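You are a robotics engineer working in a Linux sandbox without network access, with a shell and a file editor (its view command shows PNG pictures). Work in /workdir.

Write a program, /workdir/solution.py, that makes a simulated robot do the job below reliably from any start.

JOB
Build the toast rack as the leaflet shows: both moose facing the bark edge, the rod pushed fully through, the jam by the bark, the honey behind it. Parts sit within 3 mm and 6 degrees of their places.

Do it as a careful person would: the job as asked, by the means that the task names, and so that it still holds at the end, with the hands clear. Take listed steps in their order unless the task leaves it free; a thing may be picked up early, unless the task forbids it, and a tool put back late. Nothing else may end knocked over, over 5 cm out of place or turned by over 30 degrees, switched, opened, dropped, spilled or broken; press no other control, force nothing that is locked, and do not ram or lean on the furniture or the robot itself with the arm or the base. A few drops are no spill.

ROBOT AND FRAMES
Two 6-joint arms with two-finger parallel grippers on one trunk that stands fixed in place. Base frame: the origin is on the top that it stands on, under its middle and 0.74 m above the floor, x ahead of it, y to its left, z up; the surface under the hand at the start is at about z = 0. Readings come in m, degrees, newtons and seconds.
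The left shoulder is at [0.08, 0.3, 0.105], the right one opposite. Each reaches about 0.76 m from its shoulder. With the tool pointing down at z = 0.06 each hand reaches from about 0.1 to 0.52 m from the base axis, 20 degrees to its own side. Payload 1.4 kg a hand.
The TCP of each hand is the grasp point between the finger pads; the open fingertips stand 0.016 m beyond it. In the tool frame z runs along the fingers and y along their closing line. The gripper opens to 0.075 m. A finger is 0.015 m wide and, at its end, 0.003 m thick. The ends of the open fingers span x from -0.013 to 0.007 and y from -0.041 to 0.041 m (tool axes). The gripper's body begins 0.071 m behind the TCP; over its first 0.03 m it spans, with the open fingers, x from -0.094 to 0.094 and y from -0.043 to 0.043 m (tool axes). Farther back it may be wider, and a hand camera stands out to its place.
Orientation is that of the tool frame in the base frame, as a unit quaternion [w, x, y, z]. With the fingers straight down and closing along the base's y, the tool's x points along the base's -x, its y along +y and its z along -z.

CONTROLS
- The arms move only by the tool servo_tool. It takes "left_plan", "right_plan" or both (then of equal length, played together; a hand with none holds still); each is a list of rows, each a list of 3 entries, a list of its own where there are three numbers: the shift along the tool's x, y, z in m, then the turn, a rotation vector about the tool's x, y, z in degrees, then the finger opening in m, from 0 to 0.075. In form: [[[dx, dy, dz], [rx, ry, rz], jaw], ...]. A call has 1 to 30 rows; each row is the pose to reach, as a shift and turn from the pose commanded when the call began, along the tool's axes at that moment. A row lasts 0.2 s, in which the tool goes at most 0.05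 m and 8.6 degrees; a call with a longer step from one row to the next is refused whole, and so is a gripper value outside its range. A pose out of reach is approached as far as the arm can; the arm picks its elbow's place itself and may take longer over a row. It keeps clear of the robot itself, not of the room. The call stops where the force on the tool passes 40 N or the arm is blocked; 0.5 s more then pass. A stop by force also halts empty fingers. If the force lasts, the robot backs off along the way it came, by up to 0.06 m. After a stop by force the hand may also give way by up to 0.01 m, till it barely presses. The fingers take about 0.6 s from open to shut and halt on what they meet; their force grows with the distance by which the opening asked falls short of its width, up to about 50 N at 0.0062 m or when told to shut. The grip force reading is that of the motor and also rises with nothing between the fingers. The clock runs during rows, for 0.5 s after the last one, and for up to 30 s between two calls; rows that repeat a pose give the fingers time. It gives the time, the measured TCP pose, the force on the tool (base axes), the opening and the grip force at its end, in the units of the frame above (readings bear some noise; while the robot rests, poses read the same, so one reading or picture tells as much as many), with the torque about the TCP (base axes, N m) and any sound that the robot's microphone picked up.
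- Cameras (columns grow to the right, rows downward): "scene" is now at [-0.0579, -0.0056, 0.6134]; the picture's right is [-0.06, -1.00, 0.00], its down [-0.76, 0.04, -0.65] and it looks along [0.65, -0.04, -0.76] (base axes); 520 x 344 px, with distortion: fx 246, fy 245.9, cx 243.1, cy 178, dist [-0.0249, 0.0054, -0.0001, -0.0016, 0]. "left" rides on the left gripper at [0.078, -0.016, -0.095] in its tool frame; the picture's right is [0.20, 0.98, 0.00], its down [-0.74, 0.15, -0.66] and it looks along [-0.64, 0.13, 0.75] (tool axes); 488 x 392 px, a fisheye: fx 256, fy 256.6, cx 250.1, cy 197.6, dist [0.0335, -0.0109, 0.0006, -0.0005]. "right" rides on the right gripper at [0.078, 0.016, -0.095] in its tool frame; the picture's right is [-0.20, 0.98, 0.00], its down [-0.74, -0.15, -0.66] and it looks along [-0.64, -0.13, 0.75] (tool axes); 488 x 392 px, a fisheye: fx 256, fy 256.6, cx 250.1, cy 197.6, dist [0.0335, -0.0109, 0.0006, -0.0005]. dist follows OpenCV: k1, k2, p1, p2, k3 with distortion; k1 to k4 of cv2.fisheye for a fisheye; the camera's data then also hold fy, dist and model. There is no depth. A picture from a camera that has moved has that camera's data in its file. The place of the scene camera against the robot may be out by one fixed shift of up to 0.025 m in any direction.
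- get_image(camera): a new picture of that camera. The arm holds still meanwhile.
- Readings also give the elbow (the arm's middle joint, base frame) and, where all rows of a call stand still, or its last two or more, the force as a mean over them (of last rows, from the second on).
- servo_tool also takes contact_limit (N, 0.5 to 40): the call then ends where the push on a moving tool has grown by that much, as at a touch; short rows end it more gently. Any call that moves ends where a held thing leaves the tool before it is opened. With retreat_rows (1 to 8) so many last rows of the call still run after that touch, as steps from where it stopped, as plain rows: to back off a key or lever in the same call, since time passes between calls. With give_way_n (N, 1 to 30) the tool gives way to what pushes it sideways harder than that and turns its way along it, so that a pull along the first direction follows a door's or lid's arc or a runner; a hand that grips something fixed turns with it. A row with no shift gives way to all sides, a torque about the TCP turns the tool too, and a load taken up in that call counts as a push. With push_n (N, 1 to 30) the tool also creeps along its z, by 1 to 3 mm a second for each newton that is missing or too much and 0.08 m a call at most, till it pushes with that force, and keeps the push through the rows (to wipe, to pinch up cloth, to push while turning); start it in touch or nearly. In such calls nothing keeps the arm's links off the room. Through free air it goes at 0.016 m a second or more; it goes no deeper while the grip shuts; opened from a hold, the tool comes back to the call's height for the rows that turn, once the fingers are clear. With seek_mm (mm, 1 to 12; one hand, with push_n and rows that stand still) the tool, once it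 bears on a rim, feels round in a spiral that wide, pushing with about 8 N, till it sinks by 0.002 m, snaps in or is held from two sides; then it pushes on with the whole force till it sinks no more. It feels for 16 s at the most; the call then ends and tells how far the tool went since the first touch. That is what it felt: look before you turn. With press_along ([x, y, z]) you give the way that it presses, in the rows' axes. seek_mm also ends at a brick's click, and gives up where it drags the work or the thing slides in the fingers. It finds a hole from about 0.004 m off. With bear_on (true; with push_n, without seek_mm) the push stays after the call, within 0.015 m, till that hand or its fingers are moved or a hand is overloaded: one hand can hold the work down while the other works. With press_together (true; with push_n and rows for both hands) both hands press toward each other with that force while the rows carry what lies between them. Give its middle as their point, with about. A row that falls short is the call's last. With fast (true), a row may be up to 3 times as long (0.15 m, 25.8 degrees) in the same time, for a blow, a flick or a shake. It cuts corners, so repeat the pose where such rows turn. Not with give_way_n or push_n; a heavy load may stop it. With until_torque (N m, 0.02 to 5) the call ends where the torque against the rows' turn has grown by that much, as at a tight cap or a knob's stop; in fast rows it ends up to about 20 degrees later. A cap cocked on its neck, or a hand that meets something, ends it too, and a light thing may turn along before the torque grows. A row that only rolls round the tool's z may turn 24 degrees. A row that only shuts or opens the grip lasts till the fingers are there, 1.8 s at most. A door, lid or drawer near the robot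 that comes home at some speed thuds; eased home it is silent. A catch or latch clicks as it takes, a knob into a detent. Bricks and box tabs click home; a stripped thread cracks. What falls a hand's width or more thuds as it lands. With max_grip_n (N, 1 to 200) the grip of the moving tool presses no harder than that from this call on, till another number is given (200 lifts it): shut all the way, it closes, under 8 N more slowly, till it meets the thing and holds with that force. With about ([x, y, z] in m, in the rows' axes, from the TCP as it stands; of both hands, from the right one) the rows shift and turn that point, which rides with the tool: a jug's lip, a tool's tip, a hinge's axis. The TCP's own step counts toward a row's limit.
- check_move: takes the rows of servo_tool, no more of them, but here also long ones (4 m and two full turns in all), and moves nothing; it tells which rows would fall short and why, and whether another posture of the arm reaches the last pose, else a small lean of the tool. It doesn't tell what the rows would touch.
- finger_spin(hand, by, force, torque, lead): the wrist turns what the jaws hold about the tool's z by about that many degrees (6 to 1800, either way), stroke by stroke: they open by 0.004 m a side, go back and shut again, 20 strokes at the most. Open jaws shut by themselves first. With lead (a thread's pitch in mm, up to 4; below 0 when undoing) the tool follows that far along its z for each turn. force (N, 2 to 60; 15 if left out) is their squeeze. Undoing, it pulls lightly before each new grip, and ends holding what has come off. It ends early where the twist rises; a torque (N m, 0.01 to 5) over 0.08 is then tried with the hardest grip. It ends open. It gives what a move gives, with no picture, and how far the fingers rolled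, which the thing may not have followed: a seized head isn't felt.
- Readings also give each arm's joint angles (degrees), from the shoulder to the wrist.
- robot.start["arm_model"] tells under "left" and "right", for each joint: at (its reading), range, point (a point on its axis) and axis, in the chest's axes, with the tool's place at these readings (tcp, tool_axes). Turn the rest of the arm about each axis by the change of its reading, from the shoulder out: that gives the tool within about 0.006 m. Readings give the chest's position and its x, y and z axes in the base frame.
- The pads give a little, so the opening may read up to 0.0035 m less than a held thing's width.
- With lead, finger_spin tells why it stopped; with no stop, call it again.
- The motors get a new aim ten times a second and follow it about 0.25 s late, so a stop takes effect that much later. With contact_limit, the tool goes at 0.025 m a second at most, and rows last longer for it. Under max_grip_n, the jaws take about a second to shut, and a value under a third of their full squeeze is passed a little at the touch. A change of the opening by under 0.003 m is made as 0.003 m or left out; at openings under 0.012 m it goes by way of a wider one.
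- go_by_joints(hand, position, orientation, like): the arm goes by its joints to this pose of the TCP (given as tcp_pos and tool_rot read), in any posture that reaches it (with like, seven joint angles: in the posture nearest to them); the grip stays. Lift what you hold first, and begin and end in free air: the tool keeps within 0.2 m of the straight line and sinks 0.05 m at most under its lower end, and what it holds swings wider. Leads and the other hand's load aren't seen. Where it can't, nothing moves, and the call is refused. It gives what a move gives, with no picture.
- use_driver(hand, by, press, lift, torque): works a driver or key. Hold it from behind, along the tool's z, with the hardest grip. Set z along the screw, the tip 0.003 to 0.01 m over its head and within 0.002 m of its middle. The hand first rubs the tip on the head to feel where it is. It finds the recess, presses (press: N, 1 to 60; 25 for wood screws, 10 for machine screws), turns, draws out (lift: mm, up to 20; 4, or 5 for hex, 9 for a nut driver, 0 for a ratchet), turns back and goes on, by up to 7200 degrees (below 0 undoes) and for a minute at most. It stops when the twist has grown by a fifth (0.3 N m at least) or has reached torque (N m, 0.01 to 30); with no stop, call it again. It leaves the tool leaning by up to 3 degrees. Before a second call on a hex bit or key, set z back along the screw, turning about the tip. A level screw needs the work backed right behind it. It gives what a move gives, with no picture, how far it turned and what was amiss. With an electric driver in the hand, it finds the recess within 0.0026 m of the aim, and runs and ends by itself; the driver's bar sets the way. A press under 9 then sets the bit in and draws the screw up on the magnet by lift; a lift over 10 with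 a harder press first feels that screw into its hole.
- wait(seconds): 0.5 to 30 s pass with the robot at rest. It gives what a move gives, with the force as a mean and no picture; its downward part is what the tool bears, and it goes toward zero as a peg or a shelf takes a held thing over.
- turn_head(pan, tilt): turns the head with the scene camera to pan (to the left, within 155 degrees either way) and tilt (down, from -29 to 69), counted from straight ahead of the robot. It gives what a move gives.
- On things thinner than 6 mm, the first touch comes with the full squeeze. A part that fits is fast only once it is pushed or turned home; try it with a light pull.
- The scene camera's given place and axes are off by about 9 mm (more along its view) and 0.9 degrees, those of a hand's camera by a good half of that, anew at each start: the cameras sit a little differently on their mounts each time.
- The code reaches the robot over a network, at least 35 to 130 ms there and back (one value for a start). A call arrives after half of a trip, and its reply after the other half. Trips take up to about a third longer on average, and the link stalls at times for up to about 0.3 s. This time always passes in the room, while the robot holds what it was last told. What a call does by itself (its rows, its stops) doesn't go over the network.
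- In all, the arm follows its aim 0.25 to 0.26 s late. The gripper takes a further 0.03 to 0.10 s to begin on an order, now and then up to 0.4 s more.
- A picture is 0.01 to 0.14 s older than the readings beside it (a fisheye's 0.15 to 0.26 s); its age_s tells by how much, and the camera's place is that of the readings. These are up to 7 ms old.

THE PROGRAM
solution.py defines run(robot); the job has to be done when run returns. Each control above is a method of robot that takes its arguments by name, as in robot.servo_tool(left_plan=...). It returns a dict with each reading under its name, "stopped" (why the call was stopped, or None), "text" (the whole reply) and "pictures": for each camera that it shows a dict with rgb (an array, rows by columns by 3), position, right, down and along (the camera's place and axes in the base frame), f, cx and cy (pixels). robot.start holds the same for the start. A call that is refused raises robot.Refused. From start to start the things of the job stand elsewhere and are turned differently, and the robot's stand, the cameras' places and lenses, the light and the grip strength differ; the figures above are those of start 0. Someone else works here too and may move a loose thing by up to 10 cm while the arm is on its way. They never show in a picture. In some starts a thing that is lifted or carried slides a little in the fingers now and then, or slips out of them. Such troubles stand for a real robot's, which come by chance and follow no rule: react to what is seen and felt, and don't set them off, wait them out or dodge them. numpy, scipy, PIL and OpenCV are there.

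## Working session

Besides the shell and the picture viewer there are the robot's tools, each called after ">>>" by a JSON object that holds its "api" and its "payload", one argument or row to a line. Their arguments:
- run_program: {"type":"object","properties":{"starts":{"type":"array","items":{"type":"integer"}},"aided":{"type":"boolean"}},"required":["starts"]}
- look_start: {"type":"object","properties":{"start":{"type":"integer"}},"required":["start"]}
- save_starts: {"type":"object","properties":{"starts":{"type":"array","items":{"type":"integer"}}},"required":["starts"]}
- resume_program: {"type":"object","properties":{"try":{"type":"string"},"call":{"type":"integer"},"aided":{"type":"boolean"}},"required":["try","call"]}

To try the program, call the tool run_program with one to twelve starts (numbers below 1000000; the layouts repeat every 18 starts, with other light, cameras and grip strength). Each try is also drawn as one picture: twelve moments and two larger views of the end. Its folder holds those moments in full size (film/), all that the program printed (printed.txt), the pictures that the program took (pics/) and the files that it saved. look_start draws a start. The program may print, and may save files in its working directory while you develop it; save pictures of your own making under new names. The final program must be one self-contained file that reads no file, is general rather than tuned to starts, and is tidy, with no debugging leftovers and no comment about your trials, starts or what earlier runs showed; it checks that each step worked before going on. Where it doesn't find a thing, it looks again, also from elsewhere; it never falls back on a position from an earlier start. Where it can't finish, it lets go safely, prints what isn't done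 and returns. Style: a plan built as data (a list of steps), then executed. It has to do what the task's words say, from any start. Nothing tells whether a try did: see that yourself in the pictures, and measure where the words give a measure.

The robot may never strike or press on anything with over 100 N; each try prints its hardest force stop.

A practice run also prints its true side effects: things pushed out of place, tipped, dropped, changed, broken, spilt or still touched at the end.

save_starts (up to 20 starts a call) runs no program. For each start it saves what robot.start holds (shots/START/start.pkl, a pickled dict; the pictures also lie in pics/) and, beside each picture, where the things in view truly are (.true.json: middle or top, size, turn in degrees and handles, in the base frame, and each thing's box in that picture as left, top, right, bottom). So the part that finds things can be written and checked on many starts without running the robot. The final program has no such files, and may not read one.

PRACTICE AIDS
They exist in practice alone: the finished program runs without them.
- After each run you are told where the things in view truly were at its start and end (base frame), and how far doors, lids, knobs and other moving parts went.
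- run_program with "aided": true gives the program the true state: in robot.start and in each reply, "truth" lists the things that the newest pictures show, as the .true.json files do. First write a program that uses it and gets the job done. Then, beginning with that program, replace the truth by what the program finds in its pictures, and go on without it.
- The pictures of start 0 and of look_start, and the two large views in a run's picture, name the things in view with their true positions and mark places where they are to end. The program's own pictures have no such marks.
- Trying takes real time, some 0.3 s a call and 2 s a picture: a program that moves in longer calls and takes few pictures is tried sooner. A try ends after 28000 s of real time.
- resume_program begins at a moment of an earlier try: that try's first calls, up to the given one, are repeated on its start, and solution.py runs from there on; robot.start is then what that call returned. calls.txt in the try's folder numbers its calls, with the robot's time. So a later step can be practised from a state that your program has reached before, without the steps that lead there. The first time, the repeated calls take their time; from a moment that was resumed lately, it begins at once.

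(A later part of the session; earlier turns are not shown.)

```bash
cd /workdir; cat src/f_move.py src/h_hold.py
```

```text
# ---------------------------------------------------------------- moving

def hand_balls(hand, gap):
    """Centres and radii of balls that stand for a hand; the fingers are points on their surface."""
    elbow, knee, tip, pad, heel, far = FINGER
    lines = [[FINGER_ROOT[1], elbow, knee, tip, (-9, 2.6, 15), (-26, 7.4, -12), (-50, 24.5, -53), FINGER_ROOT[3]],
             [FINGER_ROOT[0], (7, 1, -12), pad, heel, far, FINGER_ROOT[2]],
             [(-1, 2.6, 15), (-4, 7.4, -12), (-12, 24.5, -53)], [(-15, 7.4, -12), (-31, 24.5, -53)]]
    finger = np.concatenate([[tip, pad, heel]] + [along(line, 7.0, closed=False)[0] for line in lines]) + (0, gap / 2, 0)
    balls = [(*point * (1, side, 1), 0) for point in finger for side in (1, -1)]
    balls += [(x, y, -85, 19) for x in (-7, -31, -55, -79) for y in (-36, -12, 12, 36)]
    balls += [(-44, 0, z, 32) for z in (-120, -145, -170)]
    side = 1 if hand == "right" else -1
    balls += [(96, 19 * side, -116, 25)] + [(x, 0.15 * (x + 44) * side, -127, 9) for x in (0, 20, 40, 60)]
    return np.array(balls)


def arm_balls(arm, joints):
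    """Balls for the forearm and wrist, and balls for the upper arm and its foot."""
    links = arm.links(joints)
    foot, shoulder, elbow, wrist, knuckle = (link[..., :3, 3] for link in links[:5])

    def chain(a, b, count, radius):
        centres = np.moveaxis(np.linspace(a, b, count), 0, -2)
        return np.concatenate([centres, np.full(centres.shape[:-1] + (1,), radius)], -1)
    return (np.concatenate([chain(elbow, wrist, 8, 38), chain(wrist, knuckle, 3, 42)], -2),
            np.concatenate([chain(foot, shoulder, 4, 48), chain(shoulder, elbow, 8, 38)], -2))


def other_hand(hand):
    return HANDS[1 - HANDS.index(hand)]


def coarse(balls):
    """All true balls and the fingertips, but only some of the other points."""
    radii = balls[..., 3].reshape(-1, balls.shape[-2])[0]
    return balls[..., (radii > 0) | (np.arange(len(radii)) % 9 == 0) | (np.arange(len(radii)) < 2), :]


def gap_between(balls, others):
    lengths = norm(balls[..., :, None, :3] - others[..., None, :, :3], axis=-1)
    return (lengths - balls[..., :, None, 3] - others[..., None, :, 3]).min((-1, -2))


class Motion:
    """Moves the hands to true poses, around what is believed to stand on the table."""

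    HEAD_POST = np.array([(-20 - z / 15, 0, z, 45) for z in range(0, 600, 40)])

    def __init__(self, robot):
        self.robot = robot
        self.arms = {hand: Arm(robot.start, hand) for hand in HANDS}
        self.belief = Belief(self.arms)
        self.asked = {hand: OPEN for hand in HANDS}
        self.held = {hand: None for hand in HANDS}
        self.parked = {hand: False for hand in HANDS}
        self.gap, self.mount, self.last_seen, self.stroke = {}, {}, {}, []
        self.missing, self.fence = {"block", *PACKING, *JARS}, None
        self.rng = np.random.default_rng(0)
        self.read(robot.start)
        for hand in HANDS:
            self.mount[hand] = inv(self.arms[hand].pose(self.belief.joints[hand])) @ camera_pose(robot.start["pictures"][hand])
            self.belief.put(hand + " camera", hand, self.mount[hand], spread((3.5, 3.5, 6), 0.4))

    @property
    def floor(self):
        """The height that the hands stay above while the places of some things are not known."""
        heights = [170 if name not in PARTS else PARTS[name].corners[:, 2].max() + 50 if PARTS[name] in LINE_UP else 90 for name in self.missing]
        return max(heights, default=0.0)

    def lose(self, name):
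        self.missing.add(name)
        self.last_seen[name] = self.belief.middle(name)
        self.belief.forget(name)

    def read(self, reply):
        self.reply, self.joints, self.moved = reply, {}, True
        for hand in HANDS:
            pose = frame(Rotation.from_quat(np.roll(reply[hand + "_tool_rot"], -1)).as_matrix(),
                         np.array(reply[hand + "_tcp_pos"]) * 1000)
            self.joints[hand], self.gap[hand] = self.arms[hand].joints(pose), reply[hand + "_finger_gap"] * 1000
        self.present()
        for hand, name in self.held.items():
            if name and self.gap[hand] < 2.5:
                self.held[hand] = None
                if self.belief.things[name].parent == hand:
                    self.lose(name)
                raise Trouble(f"the {name} slipped out of the {hand} hand")

    def present(self):
        """Brings the belief back to the newest readings."""
        for hand in HANDS:
            self.belief.note_joints(hand, self.joints[hand])

    def picture(self, hand):
        data = self.robot.get_image(camera=hand)["pictures"][hand]
        self.joints[hand] = self.arms[hand].joints(camera_pose(data) @ inv(self.mount[hand]))
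        self.present()
        return Picture(data, hand, self.joints, self.gap)

    def leeway(self, hand, joints):
        """Degrees that the motors have left at true joint angles."""
        return self.arms[hand].leeway(joints - self.belief.joint_error(hand, joints))

    def short_of_fence(self, points):
        """How far points are before a fence that leans back like the leaflet, and comes nearer where other work stands."""
        if self.fence is None:
            return np.inf
        x = self.fence[0] - np.clip(self.fence[1] - points[..., 1] - 340, 0, 120)
        return (x + points[..., 2] * 0.6 - points[..., 0]) * 0.85

    def clearance(self, hand, joints, gap=None, but=(), stances=None, floor=0.0, berth=10.0):
        """Least distance of arm, hand and load from all else at each of the joint angles; stances are the other arm's."""
        arm, held, other = self.arms[hand], self.held[hand], other_hand(hand)
        local = hand_balls(hand, self.gap[hand] if gap is None else gap)
        if held and held not in but:
            load = self.belief.things[held]
            local = np.r_[local, np.insert(apply(load.local, load.shape.cloud), 3, 0, 1)]
        centres = apply(arm.pose(joints), local[:, :3])
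        tool = np.concatenate([centres, np.broadcast_to(local[:, 3:], centres.shape[:-1] + (1,))], -1)
        fore, upper = arm_balls(arm, joints)
        balls = np.concatenate([tool, fore], -2)
        room = np.minimum(balls[..., 2] - floor, self.short_of_fence(balls)) - balls[..., 3]
        for _, shape, back in self.belief.solids(but=[held, *but]):
            points = apply(back, balls[..., :3])
            near = (np.abs(points - shape.middle) - np.ptp(shape.corners, axis=0) / 2).max(-1) < balls[..., 3] + 30
            room[near] = np.minimum(room[near], shape.distance(points[near]) - balls[near, 3])
        fixed, theirs = self.HEAD_POST, coarse(hand_balls(other, self.gap[other]))
        for stance in [self.belief.true_joints(other), *self.stroke] if stances is None else stances:
            placed = np.c_[apply(self.arms[other].pose(stance), theirs[:, :3]), theirs[:, 3]]
            fixed = np.concatenate([placed, *arm_balls(self.arms[other], stance), fixed])
        return np.minimum.reduce([room.min(-1), gap_between(coarse(balls), fixed) - berth, gap_between(coarse(tool), upper),
                                  np.full(len(room), 30.0)])

    def travelled(self, hand, joints):
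        """Millimetres that the hand sweeps from each of the joint angles to the next."""
        return norm(np.diff(apply(self.arms[hand].pose(joints), [(0, 0, 60), (100, 0, -120), (-90, 0, -90)]), axis=0), axis=-1).max(-1)

    def route(self, hand, goal, berth):
        """Joint angles from here to the goal that keep clear of everything, and the berth more of the other arm; or None."""
        arm, ends = self.arms[hand], np.array([self.belief.true_joints(hand), goal])
        places, rooms = arm.pose(ends)[:, :3, 3], {floor: self.clearance(hand, ends, floor=floor, berth=berth) for floor in (0.0, self.floor)}

        def clear(joints):
            away = norm(arm.pose(joints)[:, None, :3, 3] - places, axis=-1)
            return np.all([self.clearance(hand, joints, floor=floor, berth=berth) >= np.minimum((room + 0.25 * away).min(1), 16) - 1.5
                           for floor, room in rooms.items()], 0)

        def leg(a, b):
            return np.linspace(a, b, int(self.travelled(hand, np.linspace(a, b, 5)).sum() / 9) + 2)

        if clear(leg(*ends)).all():
            return leg(*ends)
        for width in (1.0, 1.5, 2.0):
            nodes = [ends[0] + (ends[1] - ends[0]) * self.rng.random((150, 1))
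                     + width * self.rng.normal((0, -10, -3, -12, 0, 0), (8, 9, 10, 14, 12, 15), (150, 6))]
            for pose in arm.pose(ends):
                sideways = self.rng.normal(0, 45, (50, 3)) + (0, 0, 45)
                sideways -= np.outer(sideways @ pose[:3, 1], pose[:3, 1])
                nodes.append(arm.joints(frame(origin=sideways) @ pose @ turn("y", self.rng.normal(0, 10 * width, 50))))
            nodes = np.concatenate(nodes)
            nodes = nodes[self.leeway(hand, nodes) > 2]
            nodes = np.r_[ends, nodes[clear(nodes)]]
            costs = norm((nodes[:, None] - nodes) * (1.5, 1.5, 1.2, 0.8, 0.6, 0.4), axis=-1) ** 1.3 + 25
            legs = {}
            while len(legs) < 120:
                _, before = dijkstra(costs, indices=1, return_predecessors=True)
                order = [0]
                while order[-1] > 1 or len(order) == 1:
                    order.append(before[order[-1]])
                if order[-1] < 0:
                    break
                for pair in zip(order, order[1:]):
                    if pair not in legs:
                        legs[pair] = leg(*nodes[list(pair)])
                        if not clear(legs[pair]).all():
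                            costs[pair] = costs[pair[::-1]] = np.inf
                            break
                else:
                    return np.concatenate([ends[:1]] + [legs[pair][1:] for pair in zip(order, order[1:])])
        return None

    def follow(self, hand, joints, **options):
        """Plays true joint angles, one to a row; tells whether all of them were played."""
        arm, self.parked[hand] = self.arms[hand], False
        read = joints - self.belief.joint_error(hand, joints - self.belief.joint_error(hand, joints))
        poses, last = arm.pose(read), arm.pose(self.joints[hand])
        for first in range(0, len(poses), 30):
            twists = to_twist(inv(last) @ poses[first:first + 30])
            rows = [[list(twist[:3] / 1000), list(np.degrees(twist[3:])), self.asked[hand] / 1000] for twist in twists]
            self.read(self.robot.servo_tool(**{hand + "_plan": rows}, **options))
            last = poses[first:first + 30][-1]
            if self.reply["stopped"] or any("out of reach" in key for key in self.reply):
                return False
        return True

    def paced(self, hand, joints, speeds):
        """Spreads rows along a path for the given speeds in millimetres a second, easing in and out."""
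        lengths = self.travelled(hand, joints)
        turns = np.degrees(norm(to_twist(inv(self.arms[hand].pose(joints[:-1])) @ self.arms[hand].pose(joints[1:]))[:, 3:], axis=1))
        clock = np.r_[0, np.cumsum(np.maximum(lengths / (0.2 * speeds), turns / 7) + 1e-6)]
        count = int(clock[-1]) + 1
        ticks = np.r_[0.4, np.arange(1, count), count - 0.3, count] * clock[-1] / count
        return np.stack([np.interp(ticks, clock, column) for column in joints.T], -1)

    def slide(self, hand, *goals, speed=60.0, **options):
        """Goes straight from pose to pose."""
        arm, poses = self.arms[hand], [self.belief.pose(hand)]
        for goal in goals:
            start, twist = poses[-1], to_twist(inv(poses[-1]) @ goal)
            poses += list(start @ from_twist(np.linspace(0, 1, int(norm(twist / spread(8, 4))) + 2)[1:, None] * twist))
        joints = arm.joints(np.array(poses))
        if self.leeway(hand, joints[-1]) < -10:
            raise NoWay(f"the {hand} arm cannot reach that far")
        return self.follow(hand, self.paced(hand, joints, speed), **options)

    def travel(self, hand, goal, gap=None):
        """Goes to a pose by a clear route, slowly where things are near; the fingers narrow before it or widen after it."""
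        target = self.arms[hand].joints(goal)
        if gap is not None and gap < self.asked[hand]:
            self.set_gap(hand, gap)
        for berth in (60, 20, 90) if self.leeway(hand, target) > 0 else ():
            joints = self.route(hand, target, berth)
            if joints is None:
                continue
            speeds = np.clip(self.clearance(hand, joints[1:]) * 7, 50, 150 if self.held[hand] else 210)
            if self.follow(hand, self.paced(hand, joints, speeds)):
                if gap is not None and gap > self.asked[hand]:
                    self.set_gap(hand, gap)
                return
            if self.reply["stopped"]:
                raise Trouble(f"the {hand} hand met something on its way")
        raise NoWay(f"the {hand} hand found no clear way")

    def seek(self, hand, way, width):
        """Presses along a direction and feels round until what is held sinks in."""
        still = [[[0, 0, 0], [0, 0, 0], self.asked[hand] / 1000]] * 2
        press_along = list(way @ self.belief.pose(hand)[:3, :3])
        self.read(self.robot.servo_tool(**{hand + "_plan": still}, push_n=6, seek_mm=width, press_along=press_along))

    def set_gap(self, hand, gap, **options):
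        self.asked[hand] = gap
        self.read(self.robot.servo_tool(**{hand + "_plan": [[[0, 0, 0], [0, 0, 0], gap / 1000]] * 2}, **options))



# ---------------------------------------------------------------- taking and leaving

UP = np.array([0.0, 0.0, 1.0])
LIFT, SEATED = 22.0, 7.0

# The tries at a slot or well: whether a tab leads with one corner, and how far across its slot it is moved.
TRIES = [(False, 0), (False, 0), (True, 0), (True, 0), (True, 0.9), (True, -0.9), (False, 0), (True, 1.8), (True, -1.8)]

# How a tab that has one corner in its slot is brought upright: the corner's depth, its way past the slot's end, and the tilt.
UPRIGHTING = [(4.5, 3, 10), (8.5, 3, 10), (10, 2.5, 5), (12, 1.5, 0), (TAB_DEPTH + 2, 0, 0)]

# A hand's pose in a thing's frame, the thing's width between the fingers, and the place that this grip takes it to.
Grip = namedtuple("Grip", "hand pose width place")


def coming_gap(width):
    return min(width + (26 if width > 41 or width < 20 else 18), OPEN - 4)


def leaving_gap(width):
    return width + 7


def between_pads(gap):
    """Points that the shutting fingers pass."""
    return np.array([(x, y, z) for x, z in ((2, 13), (-6, 9), (4, 0), (-16, 0), (-8, -15), (-30, -15)) for y in np.arange(-gap / 2, gap / 2 + 1, 4)])


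class Handler(Finder):
    """Takes things up, passes them from hand to hand, sets them into their places and lets them go."""

    def __init__(self, robot):
        super().__init__(robot)
        self.grip, self.misgrips = None, deque(maxlen=6)

    def holder(self, name):
        return next((hand for hand in HANDS if self.held[hand] == name), None)

    def margins(self, hand, name, pose, grips, gap, sink=0.0):
        """How well each grip suits a thing at a pose, from 1 for roomy to 0 for not at all; the fingers may sink onto what is below."""
        arm, tools = self.arms[hand], pose @ grips @ shift(z=-sink)
        joints, balls = arm.joints(tools), hand_balls(hand, gap)
        margins = (np.minimum(self.leeway(hand, joints), self.leeway(hand, arm.joints(shift(z=LIFT) @ tools))) - 2.5) / 10
        usable = np.flatnonzero(margins > 0)
        for some in (usable[k:k + 300] for k in range(0, len(usable), 300)):
            own = PARTS[name].distance(apply(grips[some], balls[:, :3])) - balls[:, 3]
            room = np.minimum(self.clearance(hand, joints[some], gap, but=[name], stances=[]), own[:, balls[:, 3] > 0].min(1))
            free = (own.min(1) > 1) & (self.belief.distance(apply(tools[some], between_pads(gap)), [name]).min(1) > 0)
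            margins[some] = np.minimum(margins[some], np.where(free, (room - 1.5) / 6, 0))
        for tool in self.misgrips:
            margins *= 1 - 0.97 * np.exp(-norm(to_twist(inv(tool) @ tools) / spread(15, 25), axis=1) ** 4)
        return np.clip(margins, 0, 1) * (1 - np.abs(tools[:, 2, 1]) / 4 - (1 + tools[:, 2, 2]) / 10)

    def way_out(self, hand, tool, gap=None, room=18.0):
        """The pose, up or back from a tight spot and if need be leaning, at which the hand has room to travel."""
        arm, lengths, best = self.arms[hand], np.arange(0, 130, 5.0), (-np.inf, tool)
        for way, lean in product((UP, unit(UP - tool[:3, 2]), -tool[:3, 2], unit(-tool[:3, 2] * (1, 1, 0.3))), (0, -0.2, 0.2)):
            tools = frame(origin=way * lengths[:, None]) @ tool @ turn("y", lean * lengths)
            joints = arm.joints(tools)
            count = np.cumprod(self.leeway(hand, joints) > 0.5).sum()
            if count:
                rooms = self.clearance(hand, joints[:count], gap)
                least = np.minimum.accumulate(np.minimum(rooms, 7))
                merits = np.minimum(rooms, room) + least - lengths[:count] / 60 + way[2] - 15 * abs(lean)
                merits[least < min(rooms[0], 4) - 2.5] = -np.inf
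                best = max(best, (merits.max(), tools[merits.argmax()]), key=lambda entry: entry[0])
        return best[1]

    def withdraw(self, hand):
        self.slide(hand, self.way_out(hand, self.belief.pose(hand)), speed=50)

    def expect(self, name):
        """Looks for a thing from elsewhere after it did not show, and gives the step up if it has moved."""
        if not self.locate(name):
            raise Trouble(f"the {name} was not where it had been")

    def reach(self, name, grip, insist):
        """Brings the open fingers around a thing by eye; if it insists on seeing the thing and does not, it backs off."""
        belief, hand, gap = self.belief, grip.hand, coming_gap(grip.width)
        self.make_way(hand)
        self.travel(hand, self.way_out(hand, belief.pose(name) @ grip.pose, gap), gap)
        seen = self.look(hand, name)
        note("before", seen)
        for _ in range(3):
            if insist and not seen:
                self.withdraw(hand)
                return False
            self.slide(hand, belief.pose(name) @ grip.pose, speed=25, contact_limit=15)
            seen = self.look(hand, name)
            miss = to_twist(inv(belief.pose(name) @ grip.pose) @ belief.pose(hand))
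            note("at", seen, miss * (1, 1, 1, 57.3, 57.3, 57.3))
            if (seen or not insist) and norm(miss / spread((3, 1.5, 3), 1.5), np.inf) < 1:
                break
        if norm(miss[:3]) > 9:
            self.misgrip(name, grip, "the fingers did not get to")
        return True

    def misgrip(self, name, grip, words):
        """Gives up a grip, so that the next try takes another."""
        self.misgrips.append(self.belief.pose(name) @ grip.pose)
        self.set_gap(grip.hand, coming_gap(grip.width))
        self.missing |= {name} - set(self.held.values())
        raise Trouble(f"{words} the {name}")

    def grasp(self, name, grip):
        """Shuts the fingers on a thing, which then rides on the hand."""
        belief, hand = self.belief, grip.hand
        if not self.reach(name, grip, insist=not self.holder(name)):
            self.expect(name)
            self.reach(name, grip, insist=False)
        self.set_gap(hand, 0.0)
        note("shut", self.gap[hand])
        if not grip.width - 5 < self.gap[hand] < grip.width + 3:
            self.misgrip(name, grip, "the fingers missed")
        self.misgrips.clear()
        miss = to_twist(inv(belief.pose(name) @ grip.pose) @ belief.pose(hand))
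        tool = grip.pose @ from_twist(miss * (1, 0, 1, 0, 1, 0))
        belief.put(name, hand, inv(tool), spread((0.7, 0.25, 0.7), (0.3, 0.7, 0.3)), about=tool)
        self.held[hand], self.grip = name, grip

    def take(self, name, grip):
        """Grips a thing and lifts it out of its place."""
        axis = self.belief.pose(name)[:3, 2]
        self.grasp(name, grip)
        self.slide(grip.hand, frame(origin=(axis if axis[2] > 0.9 else UP) * LIFT) @ self.belief.pose(grip.hand), speed=25)

    def hand_over(self, name, meeting, grip):
        """Holds a thing out at the given pose of the tool, for the other hand to take."""
        giver = self.holder(name)
        self.make_way(giver)
        self.travel(giver, meeting)
        self.doubt_hold(giver, 3)
        self.look(giver, name)
        self.grasp(name, grip)
        self.release(giver)
        self.stand_by(giver)

    def release(self, hand):
        """Opens the fingers a little and draws the hand away."""
        self.held[hand] = None
        self.set_gap(hand, leaving_gap(self.gap[hand] + 0.8))
        self.withdraw(hand)

    def doubt_hold(self, hand, scale):
        """Allows that what a hand holds has slid or swung between the fingers."""
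        name = self.held[hand]
        self.belief.loosen(name, scale * spread((1.0, 0.1, 1.0), (0.1, 1.5, 0.1)), inv(self.belief.things[name].local))

    def carrying(self, hand, pose):
        """The tool's pose when what it holds is at a pose."""
        return pose @ inv(self.belief.things[self.held[hand]].local)

    def come_over(self, hand, place):
        """Carries what is held to above a place, and looks at both; tells whether it saw what is held."""
        name = self.held[hand]
        for insist in (True, False):
            self.make_way(hand)
            self.travel(hand, self.way_out(hand, self.carrying(hand, self.pose_at(place) @ shift(z=LIFT))))
            self.doubt_hold(hand, 2.5 if name in JARS else 1)
            seen = self.look(hand, place.parent, name)
            note("way in", seen)
            if place.parent in seen or not insist:
                return name in seen
            self.expect(place.parent)

    def insert(self, hand, place):
        """Lowers what is held into a slot or well, lets it go there, and makes sure that it stands."""
        belief, name = self.belief, self.held[hand]
        unsure = not self.come_over(hand, place)
        for attempt, (tilted, aside) in enumerate(TRIES):
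            if unsure:
                self.check_hold(hand, place)
                self.come_over(hand, place)
            self.lower(hand, place, aside, corner=self.free_corner(hand, place, attempt) if tilted and name not in JARS else 0)
            if name in JARS and SEATED < self.offset(name, place)[2] < WELL_DEPTH + 3:
                self.seek(hand, -UP, 5)
            height = self.offset(name, place)[2]
            note("height", height)
            if height < SEATED:
                break
            self.slide(hand, shift(z=TAB_DEPTH + 10 - min(height, TAB_DEPTH)) @ belief.pose(hand), speed=25)
            unsure = attempt % 2 == 0 or height < TAB_DEPTH - 1
        else:
            self.grip = self.grip._replace(place=None)
            self.missing.add(place.parent)
            raise Trouble(f"the {name} did not go in")
        belief.put(name, place.parent, place.local, spread((0.5, 0.5, 2), (1.5, 1, 0.7)))
        self.release(hand)
        seen = self.look(hand, name)
        note("placed", name, seen, self.offset(name, place) * (1, 1, 1, 57.3, 57.3, 57.3))
        if attempt or not seen or not self.stands(name, place):
            belief.put(name, place.parent, place.local, spread((0.5, 0.5, 2), (1.5, 1, 0.7)))
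            self.locate(name)
        if not self.stands(name, place):
            raise Trouble(f"the {name} does not stand right")

    def stands(self, name, place):
        """Tells whether a thing is believed to be at a place, at any turn that looks the same."""
        if name not in self.belief.things or self.holder(name):
            return False
        offsets = to_twist(inv(self.pose_at(place) @ KINDS[PARTS[name]].turns) @ self.belief.pose(name))
        return bool((np.abs(offsets) < spread(3, (5, 5, 5.5))).all(1).any())

    def hold_up(self, hand):
        """Raises what a hand holds above all that stands near."""
        self.withdraw(hand)
        pose = self.belief.pose(hand)
        steps = self.rng.uniform((-70, -70, 190 - pose[2, 3], -40), (70, 70, 250 - pose[2, 3], 40), (300, 4))
        steps = steps[np.argsort(norm(steps * (1, 1, 0, 2), axis=1))]
        self.travel_to_first(hand, shift(*steps[:, :3].T) @ pose @ turn("y", steps[:, 3]))

    def travel_to_first(self, hand, tools):
        """Goes to the first of many poses that has room."""
        joints = self.arms[hand].joints(tools)
        roomy = (k for k in np.flatnonzero(self.leeway(hand, joints) > 7) if self.clearance(hand, joints[[k]])[0] > 20)
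        for k in islice(roomy, 5):
            with suppress(NoWay):
                return self.travel(hand, tools[k])

    def check_hold(self, hand, place):
        """Holds a thing up, where the other camera sees how it sits in the fingers, and gives the grip up if it no longer suits a place."""
        belief, name, other, pictures = self.belief, self.held[hand], other_hand(hand), []
        self.hold_up(hand)
        self.look(hand)
        across = belief.pose(hand)[:3, 1]
        x, y, _ = across * np.sign(across @ (belief.middle(name) - self.arms[other].base))
        heading = np.degrees(np.arctan2(y, x))
        for count in (2, 3):
            for _ in self.views(other, belief.middle(name), count, pictures, distance=(170, 320), slant=(45, 90), heading=(heading - 50, heading + 50)):
                self.look(other)
            found = self.fit_best(name, pictures, held_guesses(belief, pictures, name))
            note("second opinion", found, to_twist(self.grip.pose @ belief.things[name].local) * (1, 1, 1, 57.3, 57.3, 57.3))
            if found:
                break
        self.make_way(hand)
        grip = inv(belief.things[name].local)[None]
        if found and self.margins(hand, name, self.pose_at(place), grip, self.gap[hand] + 3)[0] <= 0:
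            self.grip = self.grip._replace(place=None)
            raise Trouble(f"the {name} has slid in the fingers")

    def put_down(self, hand):
        """Lowers what a hand holds onto a free patch of the table and opens the fingers."""
        belief, name = self.belief, self.held[hand]
        lowest = lambda: apply(belief.pose(name), PARTS[name].corners)[:, 2].min()
        self.travel_to_first(hand, shift(*self.rng.uniform(-200, 200, (2, 300)), 25 - lowest()) @ belief.pose(hand))
        self.slide(hand, shift(z=-lowest() - 2) @ belief.pose(hand), speed=25, contact_limit=8)
        belief.put(name, None, belief.pose(name), spread(3, 3))
        self.missing.add(name)
        self.release(hand)

    def free_corner(self, hand, place, attempt):
        """Which corner of a tab to lead with: each in turn, as far as there is room to tilt."""
        name = self.held[hand]
        grip = inv(self.belief.things[name].local)[None]
        room = lambda corner: self.margins(hand, name, self.pose_at(place) @ shift(z=10) @ turn("y", 10 * corner), grip, self.gap[hand] + 4)[0]
        return max((1, -1) if attempt % 2 else (-1, 1), key=lambda corner: min(room(corner), 0.3))

    def lower(self, hand, place, aside, corner):
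        """Lines a foot up over its hole and lowers it until it bears: straight, or one corner first and then upright."""
        belief, name = self.belief, self.held[hand]
        foot = shift(corner * TAB_WIDTH / 2, 0, PARTS[name].corners[:, 2].min())
        tolerance = spread((1.0, 1.0, 2.5), (2.5, 2.5, 20)) if name in JARS else spread((1.5 if corner else 0.6, 0.5, 2.5), (1.2, 1.0, 0.7))

        def aim(depth, outward=-4.5, tilt=10.0):
            return self.pose_at(place) @ shift(corner * outward, aside, TAB_DEPTH - depth) @ foot @ turn("y", corner * tilt)

        tool = lambda *where: self.carrying(hand, aim(*where) @ inv(foot))
        miss = lambda depth: to_twist(inv(aim(depth)) @ belief.pose(name) @ foot)
        for _ in range(4):
            self.slide(hand, tool(-4), speed=40, contact_limit=20)
            self.look(hand, place.parent)
            note("hover", corner, aside, miss(-4) * (1, 1, 1, 57.3, 57.3, 57.3))
            if norm(miss(-4) / tolerance, np.inf) < 1:
                break
        if norm(miss(-4) / tolerance, np.inf) > 5:
            return
        self.slide(hand, tool(1), tool(4.5 if corner else TAB_DEPTH + 2), speed=12, contact_limit=8)
        note("down", -miss(0)[2], self.reply[hand + "_ft_force"])
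        if corner and miss(0)[2] < -2:
            self.slide(hand, *(tool(*where) for where in UPRIGHTING), speed=15, contact_limit=14)
            note("upright", self.offset(name, place) * (1, 1, 1, 57.3, 57.3, 57.3), self.reply[hand + "_ft_force"])
        if 2.5 < self.offset(name, place)[2] < TAB_DEPTH - 3:
            self.slide(hand, tool(TAB_DEPTH + 2, 0, 0), speed=12, contact_limit=8)
            note("onward", self.offset(name, place) * (1, 1, 1, 57.3, 57.3, 57.3), self.reply[hand + "_ft_force"])
```

```bash
cd /workdir; cat src/i_grips.py src/j_build.py src/k_run.py
```

```text
# ---------------------------------------------------------------- choosing grips

# Tool poses in a thing's frame, how well each is liked, the width between the fingers, and how far these sink onto what is below.
Grips = namedtuple("Grips", "poses likes width sink")

# The turns that leave a thing as it looks, the grips that set it into its place, and others that can pick it up.
Kind = namedtuple("Kind", "turns usual spare")


def edge_grips(x, z, across, width, sides):
    """Grips across two edges of a panel that lies flat, with the fingertips just past its far face."""
    face, side, lean = combinations((90, -90), sides, range(-18, 37, 9))
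    tips = turn("y", lean) @ shift(1, 0, -14)
    tips = shift(z=THICKNESS / 2 + 1.5 - apply(tips, FINGER)[..., 2].max(1)) @ tips
    return Grips(shift(x, 0, z) @ turn("x", face) @ turn("z", across + side) @ tips, 1 - np.abs(lean - 15) / 80 - z / 150, width, 5.5)


def panel_kind(shape):
    top = shape.corners[:, 2].max()
    if shape is MOOSE:
        turns, sides, spots = [0], (0, 180), [(0, 49), (-18, 56), (-22, 67)]
        edges = [(5, 32.5, 90, 54.3), (31, 29.6, 0, 59.3)]
    else:
        turns, sides, spots = [0, 180], (0,), [(0, z) for z in np.arange(46, top - 7, 6)]
        edges = [(0, 24 + 0.338 * (top - 22), 90, 56.2), (0, 25 + 0.649 * (top - 22), 90, 38.4)]
    x, z, side, tilt = combinations(spots, sides, range(-20, 75, 5))
    poses = shift(x, 0, z) @ turn("z", side) @ turn("y", -tilt) @ DOWN
    usual = Grips(poses, 1 - np.abs(tilt - 25) / 250 - (z + np.abs(x)) / 400, THICKNESS, 0.0)
    x, z, side, tilt = combinations(range(-33, 34, 11), (-6, 7, 16, *range(49 if shape is MOOSE else 29, 100, 10)), sides, range(0, 360, 20))
    poses = shift(x, 0, z) @ turn("z", side) @ turn("y", -tilt) @ DOWN @ shift(z=-8)
    inside, behind = shape.section.distance(*apply(poses, [(0, 0, 8), (0, 0, -16)]).T[::2])
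    keep = (inside < -4.5) & (behind > 0)
    faces = Grips(poses[keep], 1 - z[keep] / 150, THICKNESS, 0.0)
    return Kind(turn("z", turns), usual, [faces, *(edge_grips(*edge, (0, 180)) for edge in [(0, -10.5, 90, TAB_WIDTH), *edges])])


def rod_grips(spots, leans, width):
    z, depth, side, lean = combinations(spots, (0, 180), leans)
    return Grips(shift(z=z) @ turn("y", 90 - lean) @ turn("z", side) @ shift(z=depth - 16), 1 - np.abs(lean - 15) / 200 - np.abs(depth - 10) / 15, width, 0.0)


def jar_grips(heights, tilts):
    height, tilt = combinations(heights, tilts)
    likes = 1 - np.abs((tilt + 90) % 180 - 90) / 200 - np.abs(height) / 100
    return Grips(shift(z=height) @ turn("y", tilt) @ DOWN, likes, 42.6, 0.0)


AROUND = turn("z", np.arange(0, 360, 10.0))
KINDS = {shape: panel_kind(shape) for shape in (MOOSE, SMALL_FIR, MEDIUM_FIR, TALL_FIR)}
KINDS[ROD] = Kind(AROUND, rod_grips([(-11, 10), (-11, 5)], range(0, 45, 5), 18.0), [rod_grips([(45, 4), (75, 3)], range(-30, 31, 15), 7.6)])
KINDS |= {jar: Kind(AROUND, jar_grips((20, 12, 4), range(-60, 61, 15)), [jar_grips((-18, -10), range(105, 256, 15))]) for jar in JARS.values()}


def best_of(merits):
    return np.unravel_index(merits.argmax(), merits.shape)


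class Planner(Handler):
    """Finds grips that take a thing to its goal: at once, by way of a free seat, or from hand to hand."""

    def rate(self, name, poses, grips, gap):
        """The margins at all of a thing's poses, for each hand, each turn of the thing that looks the same, and each grip."""
        turns = KINDS[PARTS[name]].turns
        around = (turns[:, None] @ grips.poses).reshape(-1, 4, 4)
        margins = [np.min([self.margins(hand, name, pose, around, gap, grips.sink) for pose in poses], 0) for hand in HANDS]
        return np.reshape(margins, (len(HANDS), len(turns), -1))

    def free_seats(self, name):
        shape = PARTS[name]
        seats = [Place(board, seat @ turn("z", flip)) for board in PACKING for seat in SEATS for flip in (0, 180)[:1 + (shape is MOOSE)]]
        return [seat for seat in seats if self.belief.distance(apply(self.pose_at(seat), shape.cloud), [*PACKING, *self.held.values()]).min() > 5]

    def prospects(self, name, goals, taking):
        """The places to go to first, and for each of them, each hand, turn and usual grip, how well that leads to the goals."""
        usual = KINDS[PARTS[name]].usual
        places, worth = goals[:1], [self.rate(name, [*map(self.pose_at, goals)], usual, leaving_gap(usual.width))]
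        if (taking * worth[0].max(1)).max() < 0.3 and isinstance(PARTS[name], Prism):
            places += self.free_seats(name)
            seats = [self.rate(name, [self.pose_at(seat)], usual, coming_gap(usual.width)) for seat in places[1:]]
            for _ in range(2):
                onward = np.max(worth, (0, 2))
                worth[1:] = [0.3 * margins * (margins.max(1) * onward).max() for margins in seats]
        return places, np.array(worth) * usual.likes

    def usual_grip(self, name, choice, places, worth):
        """The usual grip of a choice of hand, turn and number, with the best place for it."""
        (hand, first, number), (turns, usual, _) = choice, KINDS[PARTS[name]]
        which, last = best_of(worth[:, hand, :, number])
        place = Place(places[which].parent, places[which].local @ turns[last] @ inv(turns[first]))
        return Grip(HANDS[hand], turns[first] @ usual.poses[number], usual.width, place)

    def choose_grip(self, name, goals):
        """The best grip to pick a thing up with, and its merit; one without a place is only good for passing the thing on."""
        (turns, usual, spare), here = KINDS[PARTS[name]], [self.belief.pose(name)]
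        taking = self.rate(name, here, usual, coming_gap(usual.width))
        places, worth = self.prospects(name, goals, taking.max(1))
        merits = taking * worth.max((0, 2))[:, None]
        best = merits.max(), self.usual_grip(name, best_of(merits), places, worth)
        if best[0] < 0.02:
            onward = 0.01 + 0.02 * worth.max((0, 2, 3))[::-1, None, None]
            for grips in (usual, *spare):
                merits = self.rate(name, here, grips, coming_gap(grips.width)) * grips.likes * onward
                hand, first, number = best_of(merits)
                grip = Grip(HANDS[hand], turns[first] @ grips.poses[number], grips.width, None)
                best = max(best, (merits.max(), grip), key=lambda entry: entry[0])
        return best

    def choose_handover(self, name, goals):
        """A pose for the hand that holds a thing and a grip for the other, a usual one if there is room for it; or None."""
        turns, usual, spare = KINDS[PARTS[name]]
        taker = 1 - HANDS.index(self.holder(name))
        places, worth = self.prospects(name, goals, np.eye(2)[taker, :, None])
        for grips, merits in ((usual, worth[:, taker].max((0, 1))), (spare[0], spare[0].likes), (usual, usual.likes)):
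            around = (turns[:, None] @ grips.poses).reshape(-1, 4, 4)
            found = self.meeting(name, around, np.tile(merits, len(turns)), grips.width)
            if found:
                grip = Grip(HANDS[taker], around[found[1]], grips.width, None)
                if merits is not grips.likes:
                    grip = self.usual_grip(name, (taker, *divmod(found[1], len(merits))), places, worth)
                return found[0], grip
        return None

    def meeting(self, name, grips, merits, width):
        """A pose for the hand that holds a thing at which the other reaches one of the grips, and that grip's number."""
        giver, local = self.holder(name), self.belief.things[name].local
        taker, gap = other_hand(giver), coming_gap(width)
        mine, theirs = hand_balls(giver, leaving_gap(self.gap[giver]))[::2], hand_balls(taker, gap)[::2]
        own = (PARTS[name].distance(apply(grips, theirs[:, :3])) - theirs[:, 3]).min(1)
        theirs = np.r_[theirs, hand_balls(taker, width)[1::2]]
        apart = np.array([gap_between(mine, np.c_[apply(local @ grip, theirs[:, :3]), theirs[:, 3]]) for grip in grips])
        merits = merits * np.clip((apart - 15) / 15, 0, 1) * (own > 2)
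        if merits.max() <= 0:
            return None
        poses = frame(Rotation.random(30000, self.rng).as_matrix(), self.rng.uniform((220, -200, 150), (420, 200, 330), (30000, 3)))
        poses = poses[self.leeway(giver, self.arms[giver].joints(poses @ inv(local))) > 8].repeat(20, 0)
        numbers = self.rng.choice(len(grips), len(poses), p=merits ** 2 / (merits ** 2).sum())
        tools = {giver: poses @ inv(local), taker: poses @ grips[numbers]}
        ends = {hand: [self.arms[hand].joints(tools[hand] @ shift(z=-back)) for back in (0, 50)] for hand in HANDS}
        leeway = np.min([self.leeway(hand, joints) for hand in HANDS for joints in ends[hand]], 0)
        scores = np.minimum(leeway, 20) / 20 * merits[numbers] / merits.max() - poses[:, 2, 3] / 1000
        for k in [k for k in np.argsort(-scores)[:300] if leeway[k] > 6]:
            giving, taking = (np.array([joints[k] for joints in ends[hand]]) for hand in (giver, taker))
            if self.clearance(giver, giving).min() > 20 and self.clearance(taker, taking, gap, [name], giving[:1]).min() > 5:
                return tools[giver][k], numbers[k]
        return None

    def fetch(self, name, goals, grip=None):
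        """Gets a thing into a hand with a grip that suits its goals, and gives that grip."""
        for hand in HANDS:
            if self.held[hand] not in (None, name):
                self.put_down(hand)
                self.find_parts()
        for _ in range(8):
            hand = self.holder(name)
            if not hand:
                merit, grip = (1, grip) if grip else self.choose_grip(name, goals)
                note("take", name, merit, grip.hand, grip.pose[:3, 3], grip.pose[:3, 2], grip.width, grip.place and grip.place.parent)
                if merit <= 0:
                    raise Trouble(f"no grip picks the {name} up")
                self.take(name, grip)
            elif not self.grip.place:
                handover = self.choose_handover(name, goals)
                note("pass", handover and (handover[0][:3, 3], handover[1].pose[:3, 3], handover[1].pose[:3, 2], handover[1].place and handover[1].place.parent))
                if handover:
                    self.hand_over(name, *handover)
                else:
                    self.put_down(hand)
                    self.find_parts()
            elif self.grip.place.parent in PACKING:
                self.insert(hand, self.grip.place)
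            else:
                return self.grip
            grip = None
        raise Trouble(f"the {name} did not come into a fitting grip")


# ---------------------------------------------------------------- building

class Builder(Planner):
    """Does the steps of the leaflet; a step that is done already is passed over."""

    def standing_in(self, slot):
        return [name for name, shape in PARTS.items() if shape is LINE_UP[slot] and self.stands(name, Place("block", SLOTS[slot]))]

    def fit_panel(self, slot):
        """Sets a panel into a slot, counted from the wells; of two alike it takes the one in hand, a fallen one, or the farther one."""
        if self.standing_in(slot):
            return
        goals, fitted = [Place("block", SLOTS[slot])], sum(map(self.standing_in, range(len(SLOTS))), [])
        loose = [name for name, shape in PARTS.items() if shape is LINE_UP[slot] and name not in fitted]
        loose.sort(key=lambda name: (self.belief.things[name].parent in PACKING, -norm(self.offset(name, Place("block", SLOTS[3]))[:3])))
        name, grip = next(filter(self.holder, loose), None), None
        if not name:
            options = [(name, *self.choose_grip(name, goals)) for name in loose]
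            name, merit, grip = max(options, key=lambda option: min(option[1], 0.35) + (option[1] > 0 and not self.belief.things[option[0]].parent))
            grip = grip if merit > 0 else None
        grip = self.fetch(name, goals, grip)
        self.insert(grip.hand, grip.place)

    def fit_jar(self, name):
        if not self.stands(name, well_of(name)):
            grip = self.fetch(name, [well_of(name)])
            self.insert(grip.hand, grip.place)

    def rod_depth(self):
        return self.offset("rod", rod_at(0))[2]

    def rod_in_holes(self):
        """Tells whether the rod lies in the line of the holes, with its point past the first."""
        ends = apply(inv(self.pose_at(ROD_HOME)) @ self.belief.pose("rod"), [(0, 0, 0), (0, 0, ROD_LENGTH)])
        return self.rod_depth() > 0 and norm(ends[:, :2], axis=1).max() < 5

    def thread_rod(self):
        """Takes the rod by its knob and feeds it through the holes until the panels carry it."""
        if self.rod_in_holes() and not self.holder("rod"):
            return
        belief, grip = self.belief, self.fetch("rod", [rod_at(-15), rod_at(115)])
        hand, other, roll = grip.hand, other_hand(grip.hand), inv(rod_at(-15).local) @ grip.place.local
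        aim = lambda depth: self.pose_at(rod_at(depth)) @ roll
        tool = lambda depth: self.carrying(hand, aim(depth))
        for insist in (True, False):
            self.make_way(hand)
            self.travel(hand, self.way_out(hand, tool(-25)))
            self.doubt_hold(hand, 2)
            self.look(hand, "block", "rod")
            self.slide(hand, tool(-20), speed=40)
            own = self.look(hand, "block", "rod")
            target, yaw = aim(ROD_LENGTH - 40)[:3, 3], yaw_of(belief.pose("block"))
            self.stroke, seen = self.arms[hand].joints(np.array([tool(-5)])), []
            for slant in ((5, 35), (55, 80)):
                for _ in self.views(other, target, 1, distance=(180, 330), slant=slant, heading=(yaw - 55, yaw + 30)):
                    seen += self.look(other, "block", "rod")
            self.stroke = []
            note("helper", seen)
            if "block" not in seen + own:
                self.missing.add("block")
                raise Trouble("the block did not show")
            if "rod" in seen or not insist:
                break
            self.check_hold(hand, Place("block", rod_at(-15).local @ roll))
        for _ in range(4):
            self.slide(hand, tool(-6), speed=20, contact_limit=10)
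            self.look(other, "block", "rod")
            miss = to_twist(inv(aim(ROD_LENGTH - 6)) @ belief.pose("rod") @ shift(z=ROD_LENGTH))
            note("rod", miss * (1, 1, 1, 57.3, 57.3, 57.3))
            if norm(miss / spread((1.2, 1.2, 4), (0.8, 0.8, 10)), np.inf) < 1:
                break
        self.stand_by(other)
        for depth in (20, 50, 82, 115):
            self.slide(hand, tool(depth), speed=20, contact_limit=10)
            self.look(hand, "block")
            note("rod", depth, self.rod_depth(), self.reply[hand + "_ft_force"])
            if self.rod_depth() < depth - 6:
                self.missing.update(self.standing_in(len(SLOTS) - 1 - int(np.clip(round(self.rod_depth() / PITCH), 0, 4))))
                self.slide(hand, tool(-20), speed=30)
                self.doubt_hold(hand, 3)
                raise Trouble("the rod caught on a panel")
        belief.put("rod", "block", rod_at(self.rod_depth()).local, spread((0.7, 0.7, 2), (0.7, 0.7, 0.1)))
        self.release(hand)
        seen = self.look(hand, "rod")
        note("left", seen, self.offset("rod", ROD_HOME) * (1, 1, 1, 57.3, 57.3, 57.3))
        if not seen:
            self.locate("rod")
        if not self.rod_in_holes():
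            raise Trouble("the rod missed the holes")

    def push_rod(self):
        """Pushes the knob home with shut fingers, and measures from the side what is left."""
        belief, tips, extra = self.belief, hand_balls("left", 0), 6.0
        side, lean = combinations((0, 90, 180, 270), range(5, 55, 5))
        poses = turn("y", 90 - lean) @ turn("z", side) @ shift(z=-12)
        points = apply(poses, tips[tips[:, 3] == 0, :3])
        lead = np.where(norm(points[..., :2], axis=-1) < 9, points[..., 2], -99).max(1)
        pushes = Grips(shift(z=-KNOB_LENGTH - lead - 8) @ poses, 1 - np.abs(lean - 30) / 200, 0.0, 0.0)
        for _ in range(4):
            if self.rod_depth() > ROD_LENGTH - 1.6:
                return
            merits = self.rate("rod", [self.pose_at(rod_at(depth)) for depth in (self.rod_depth(), ROD_LENGTH + 8)], pushes, 0.0) * pushes.likes
            if merits.max() <= 0:
                raise Trouble("no hand reaches the knob")
            which, roll, number = best_of(merits)
            hand, tool = HANDS[which], lambda depth: self.pose_at(rod_at(depth)) @ AROUND[roll] @ pushes.poses[number]
            self.make_way(hand)
            self.travel(hand, self.way_out(hand, tool(self.rod_depth()), 0.0), 0.0)
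            self.look(hand, "block", "rod")
            self.slide(hand, tool(self.rod_depth()), speed=40)
            self.look(hand, "block")
            self.slide(hand, tool(self.rod_depth() + 4), tool(ROD_LENGTH + 8 + extra), speed=20, contact_limit=10)
            note("push", extra, to_twist(inv(tool(ROD_LENGTH + 8)) @ belief.pose(hand))[:3] @ pushes.poses[number, :3, :3].T)
            self.slide(hand, tool(ROD_LENGTH - 8), speed=40)
            self.withdraw(hand)
            belief.put("rod", "block", ROD_HOME.local, spread((0.7, 0.7, 4), (0.5, 0.5, 0.1)))
            yaw, seen = yaw_of(belief.pose("block")), []
            for _ in self.views(hand, self.pose_at(ROD_HOME)[:3, 3], 2, distance=(130, 260), slant=(20, 70), heading=(yaw, yaw + 45)):
                seen += self.look(hand, "block", "rod")
                note("pushed", seen, self.offset("rod", ROD_HOME) * (1, 1, 1, 57.3, 57.3, 57.3))
            if "rod" not in seen:
                self.expect("rod")
            belief.things["rod"].local = belief.things["rod"].local @ shift(z=min(ROD_LENGTH - self.rod_depth(), 0))
            extra += np.clip(ROD_LENGTH - self.rod_depth() - 0.6, 0, 2.5)
        if self.rod_depth() < ROD_LENGTH - 2.5:
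            raise Trouble("the rod stands out")

    def inspect(self):
        """Looks the finished rack over from several sides."""
        target, seen = self.belief.middle("block") + (0, 0, 40), []
        for name in PARTS:
            self.belief.loosen(name, spread(0.7, (1, 1, 0.5)))
        for hand in HANDS:
            for _ in self.views(hand, target, 2, distance=(200, 340), slant=(25, 65)):
                seen += self.snap(hand, "block", *PARTS)
        note("inspect", {name: seen.count(name) for name in PARTS})
        for name in PARTS:
            if name not in seen and PARTS[name] not in LINE_UP[1:-1]:
                self.expect(name)
        if not (all(map(self.standing_in, range(len(SLOTS)))) and all(self.stands(name, well_of(name)) for name in JARS)
                and self.stands("rod", ROD_HOME)):
            raise Trouble("a part is off its place")

    def clear_hands(self):
        for hand in HANDS:
            if not self.parked[hand]:
                self.withdraw(hand)
                self.stand_by(hand)

    def recover(self):
        """Draws both hands out of any tight spot after a step has failed."""
        self.stroke = []
        for hand in self.calibrated:
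            self.withdraw(hand)

    def give_up(self):
        """Sets down whatever is held and takes the hands away."""
        for hand in HANDS:
            with suppress(Trouble, self.robot.Refused):
                if self.held[hand]:
                    self.put_down(hand)
        with suppress(Trouble, self.robot.Refused):
            self.clear_hands()


# ---------------------------------------------------------------- the plan

Step = namedtuple("Step", "words action arguments")

PLAN = [
    Step("find the block", Builder.prepare, ()),
    Step("find the parts", Builder.find_parts, ()),
    Step("set a moose into slot 1, facing the bark", Builder.fit_panel, (0,)),
    Step("set a small fir into slot 2", Builder.fit_panel, (1,)),
    Step("set a small fir into slot 6", Builder.fit_panel, (5,)),
    Step("set a medium fir into slot 3", Builder.fit_panel, (2,)),
    Step("set a medium fir into slot 5", Builder.fit_panel, (4,)),
    Step("set the tall fir into slot 4", Builder.fit_panel, (3,)),
    Step("set a moose into slot 7, facing the bark", Builder.fit_panel, (6,)),
    Step("thread the rod through the panels", Builder.thread_rod, ()),
    Step("push the rod home", Builder.push_rod, ()),
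    Step("set the jam into the well by the bark", Builder.fit_jar, ("jam",)),
    Step("set the honey into the well behind it", Builder.fit_jar, ("honey",)),
    Step("look the rack over", Builder.inspect, ()),
    Step("take the hands away", Builder.clear_hands, ()),
]
SETBACKS = 12


def run(robot):
    """Works through the plan, and through it again after each setback."""
    builder, reached = Builder(robot), 0
    for setbacks in range(SETBACKS):
        try:
            if setbacks:
                with suppress(NoWay):
                    builder.recover()
            for number, step in enumerate(PLAN):
                reached = number if number > 1 or reached < 2 else reached
                step.action(builder, *step.arguments)
            print("The toast rack is built.")
            return
        except (Trouble, robot.Refused, LookupError, ValueError) as trouble:
            print(f"Setback at '{PLAN[reached].words}': {trouble}")
    builder.give_up()
    print("Not done:", "; ".join(step.words for step in PLAN[reached:]))
```

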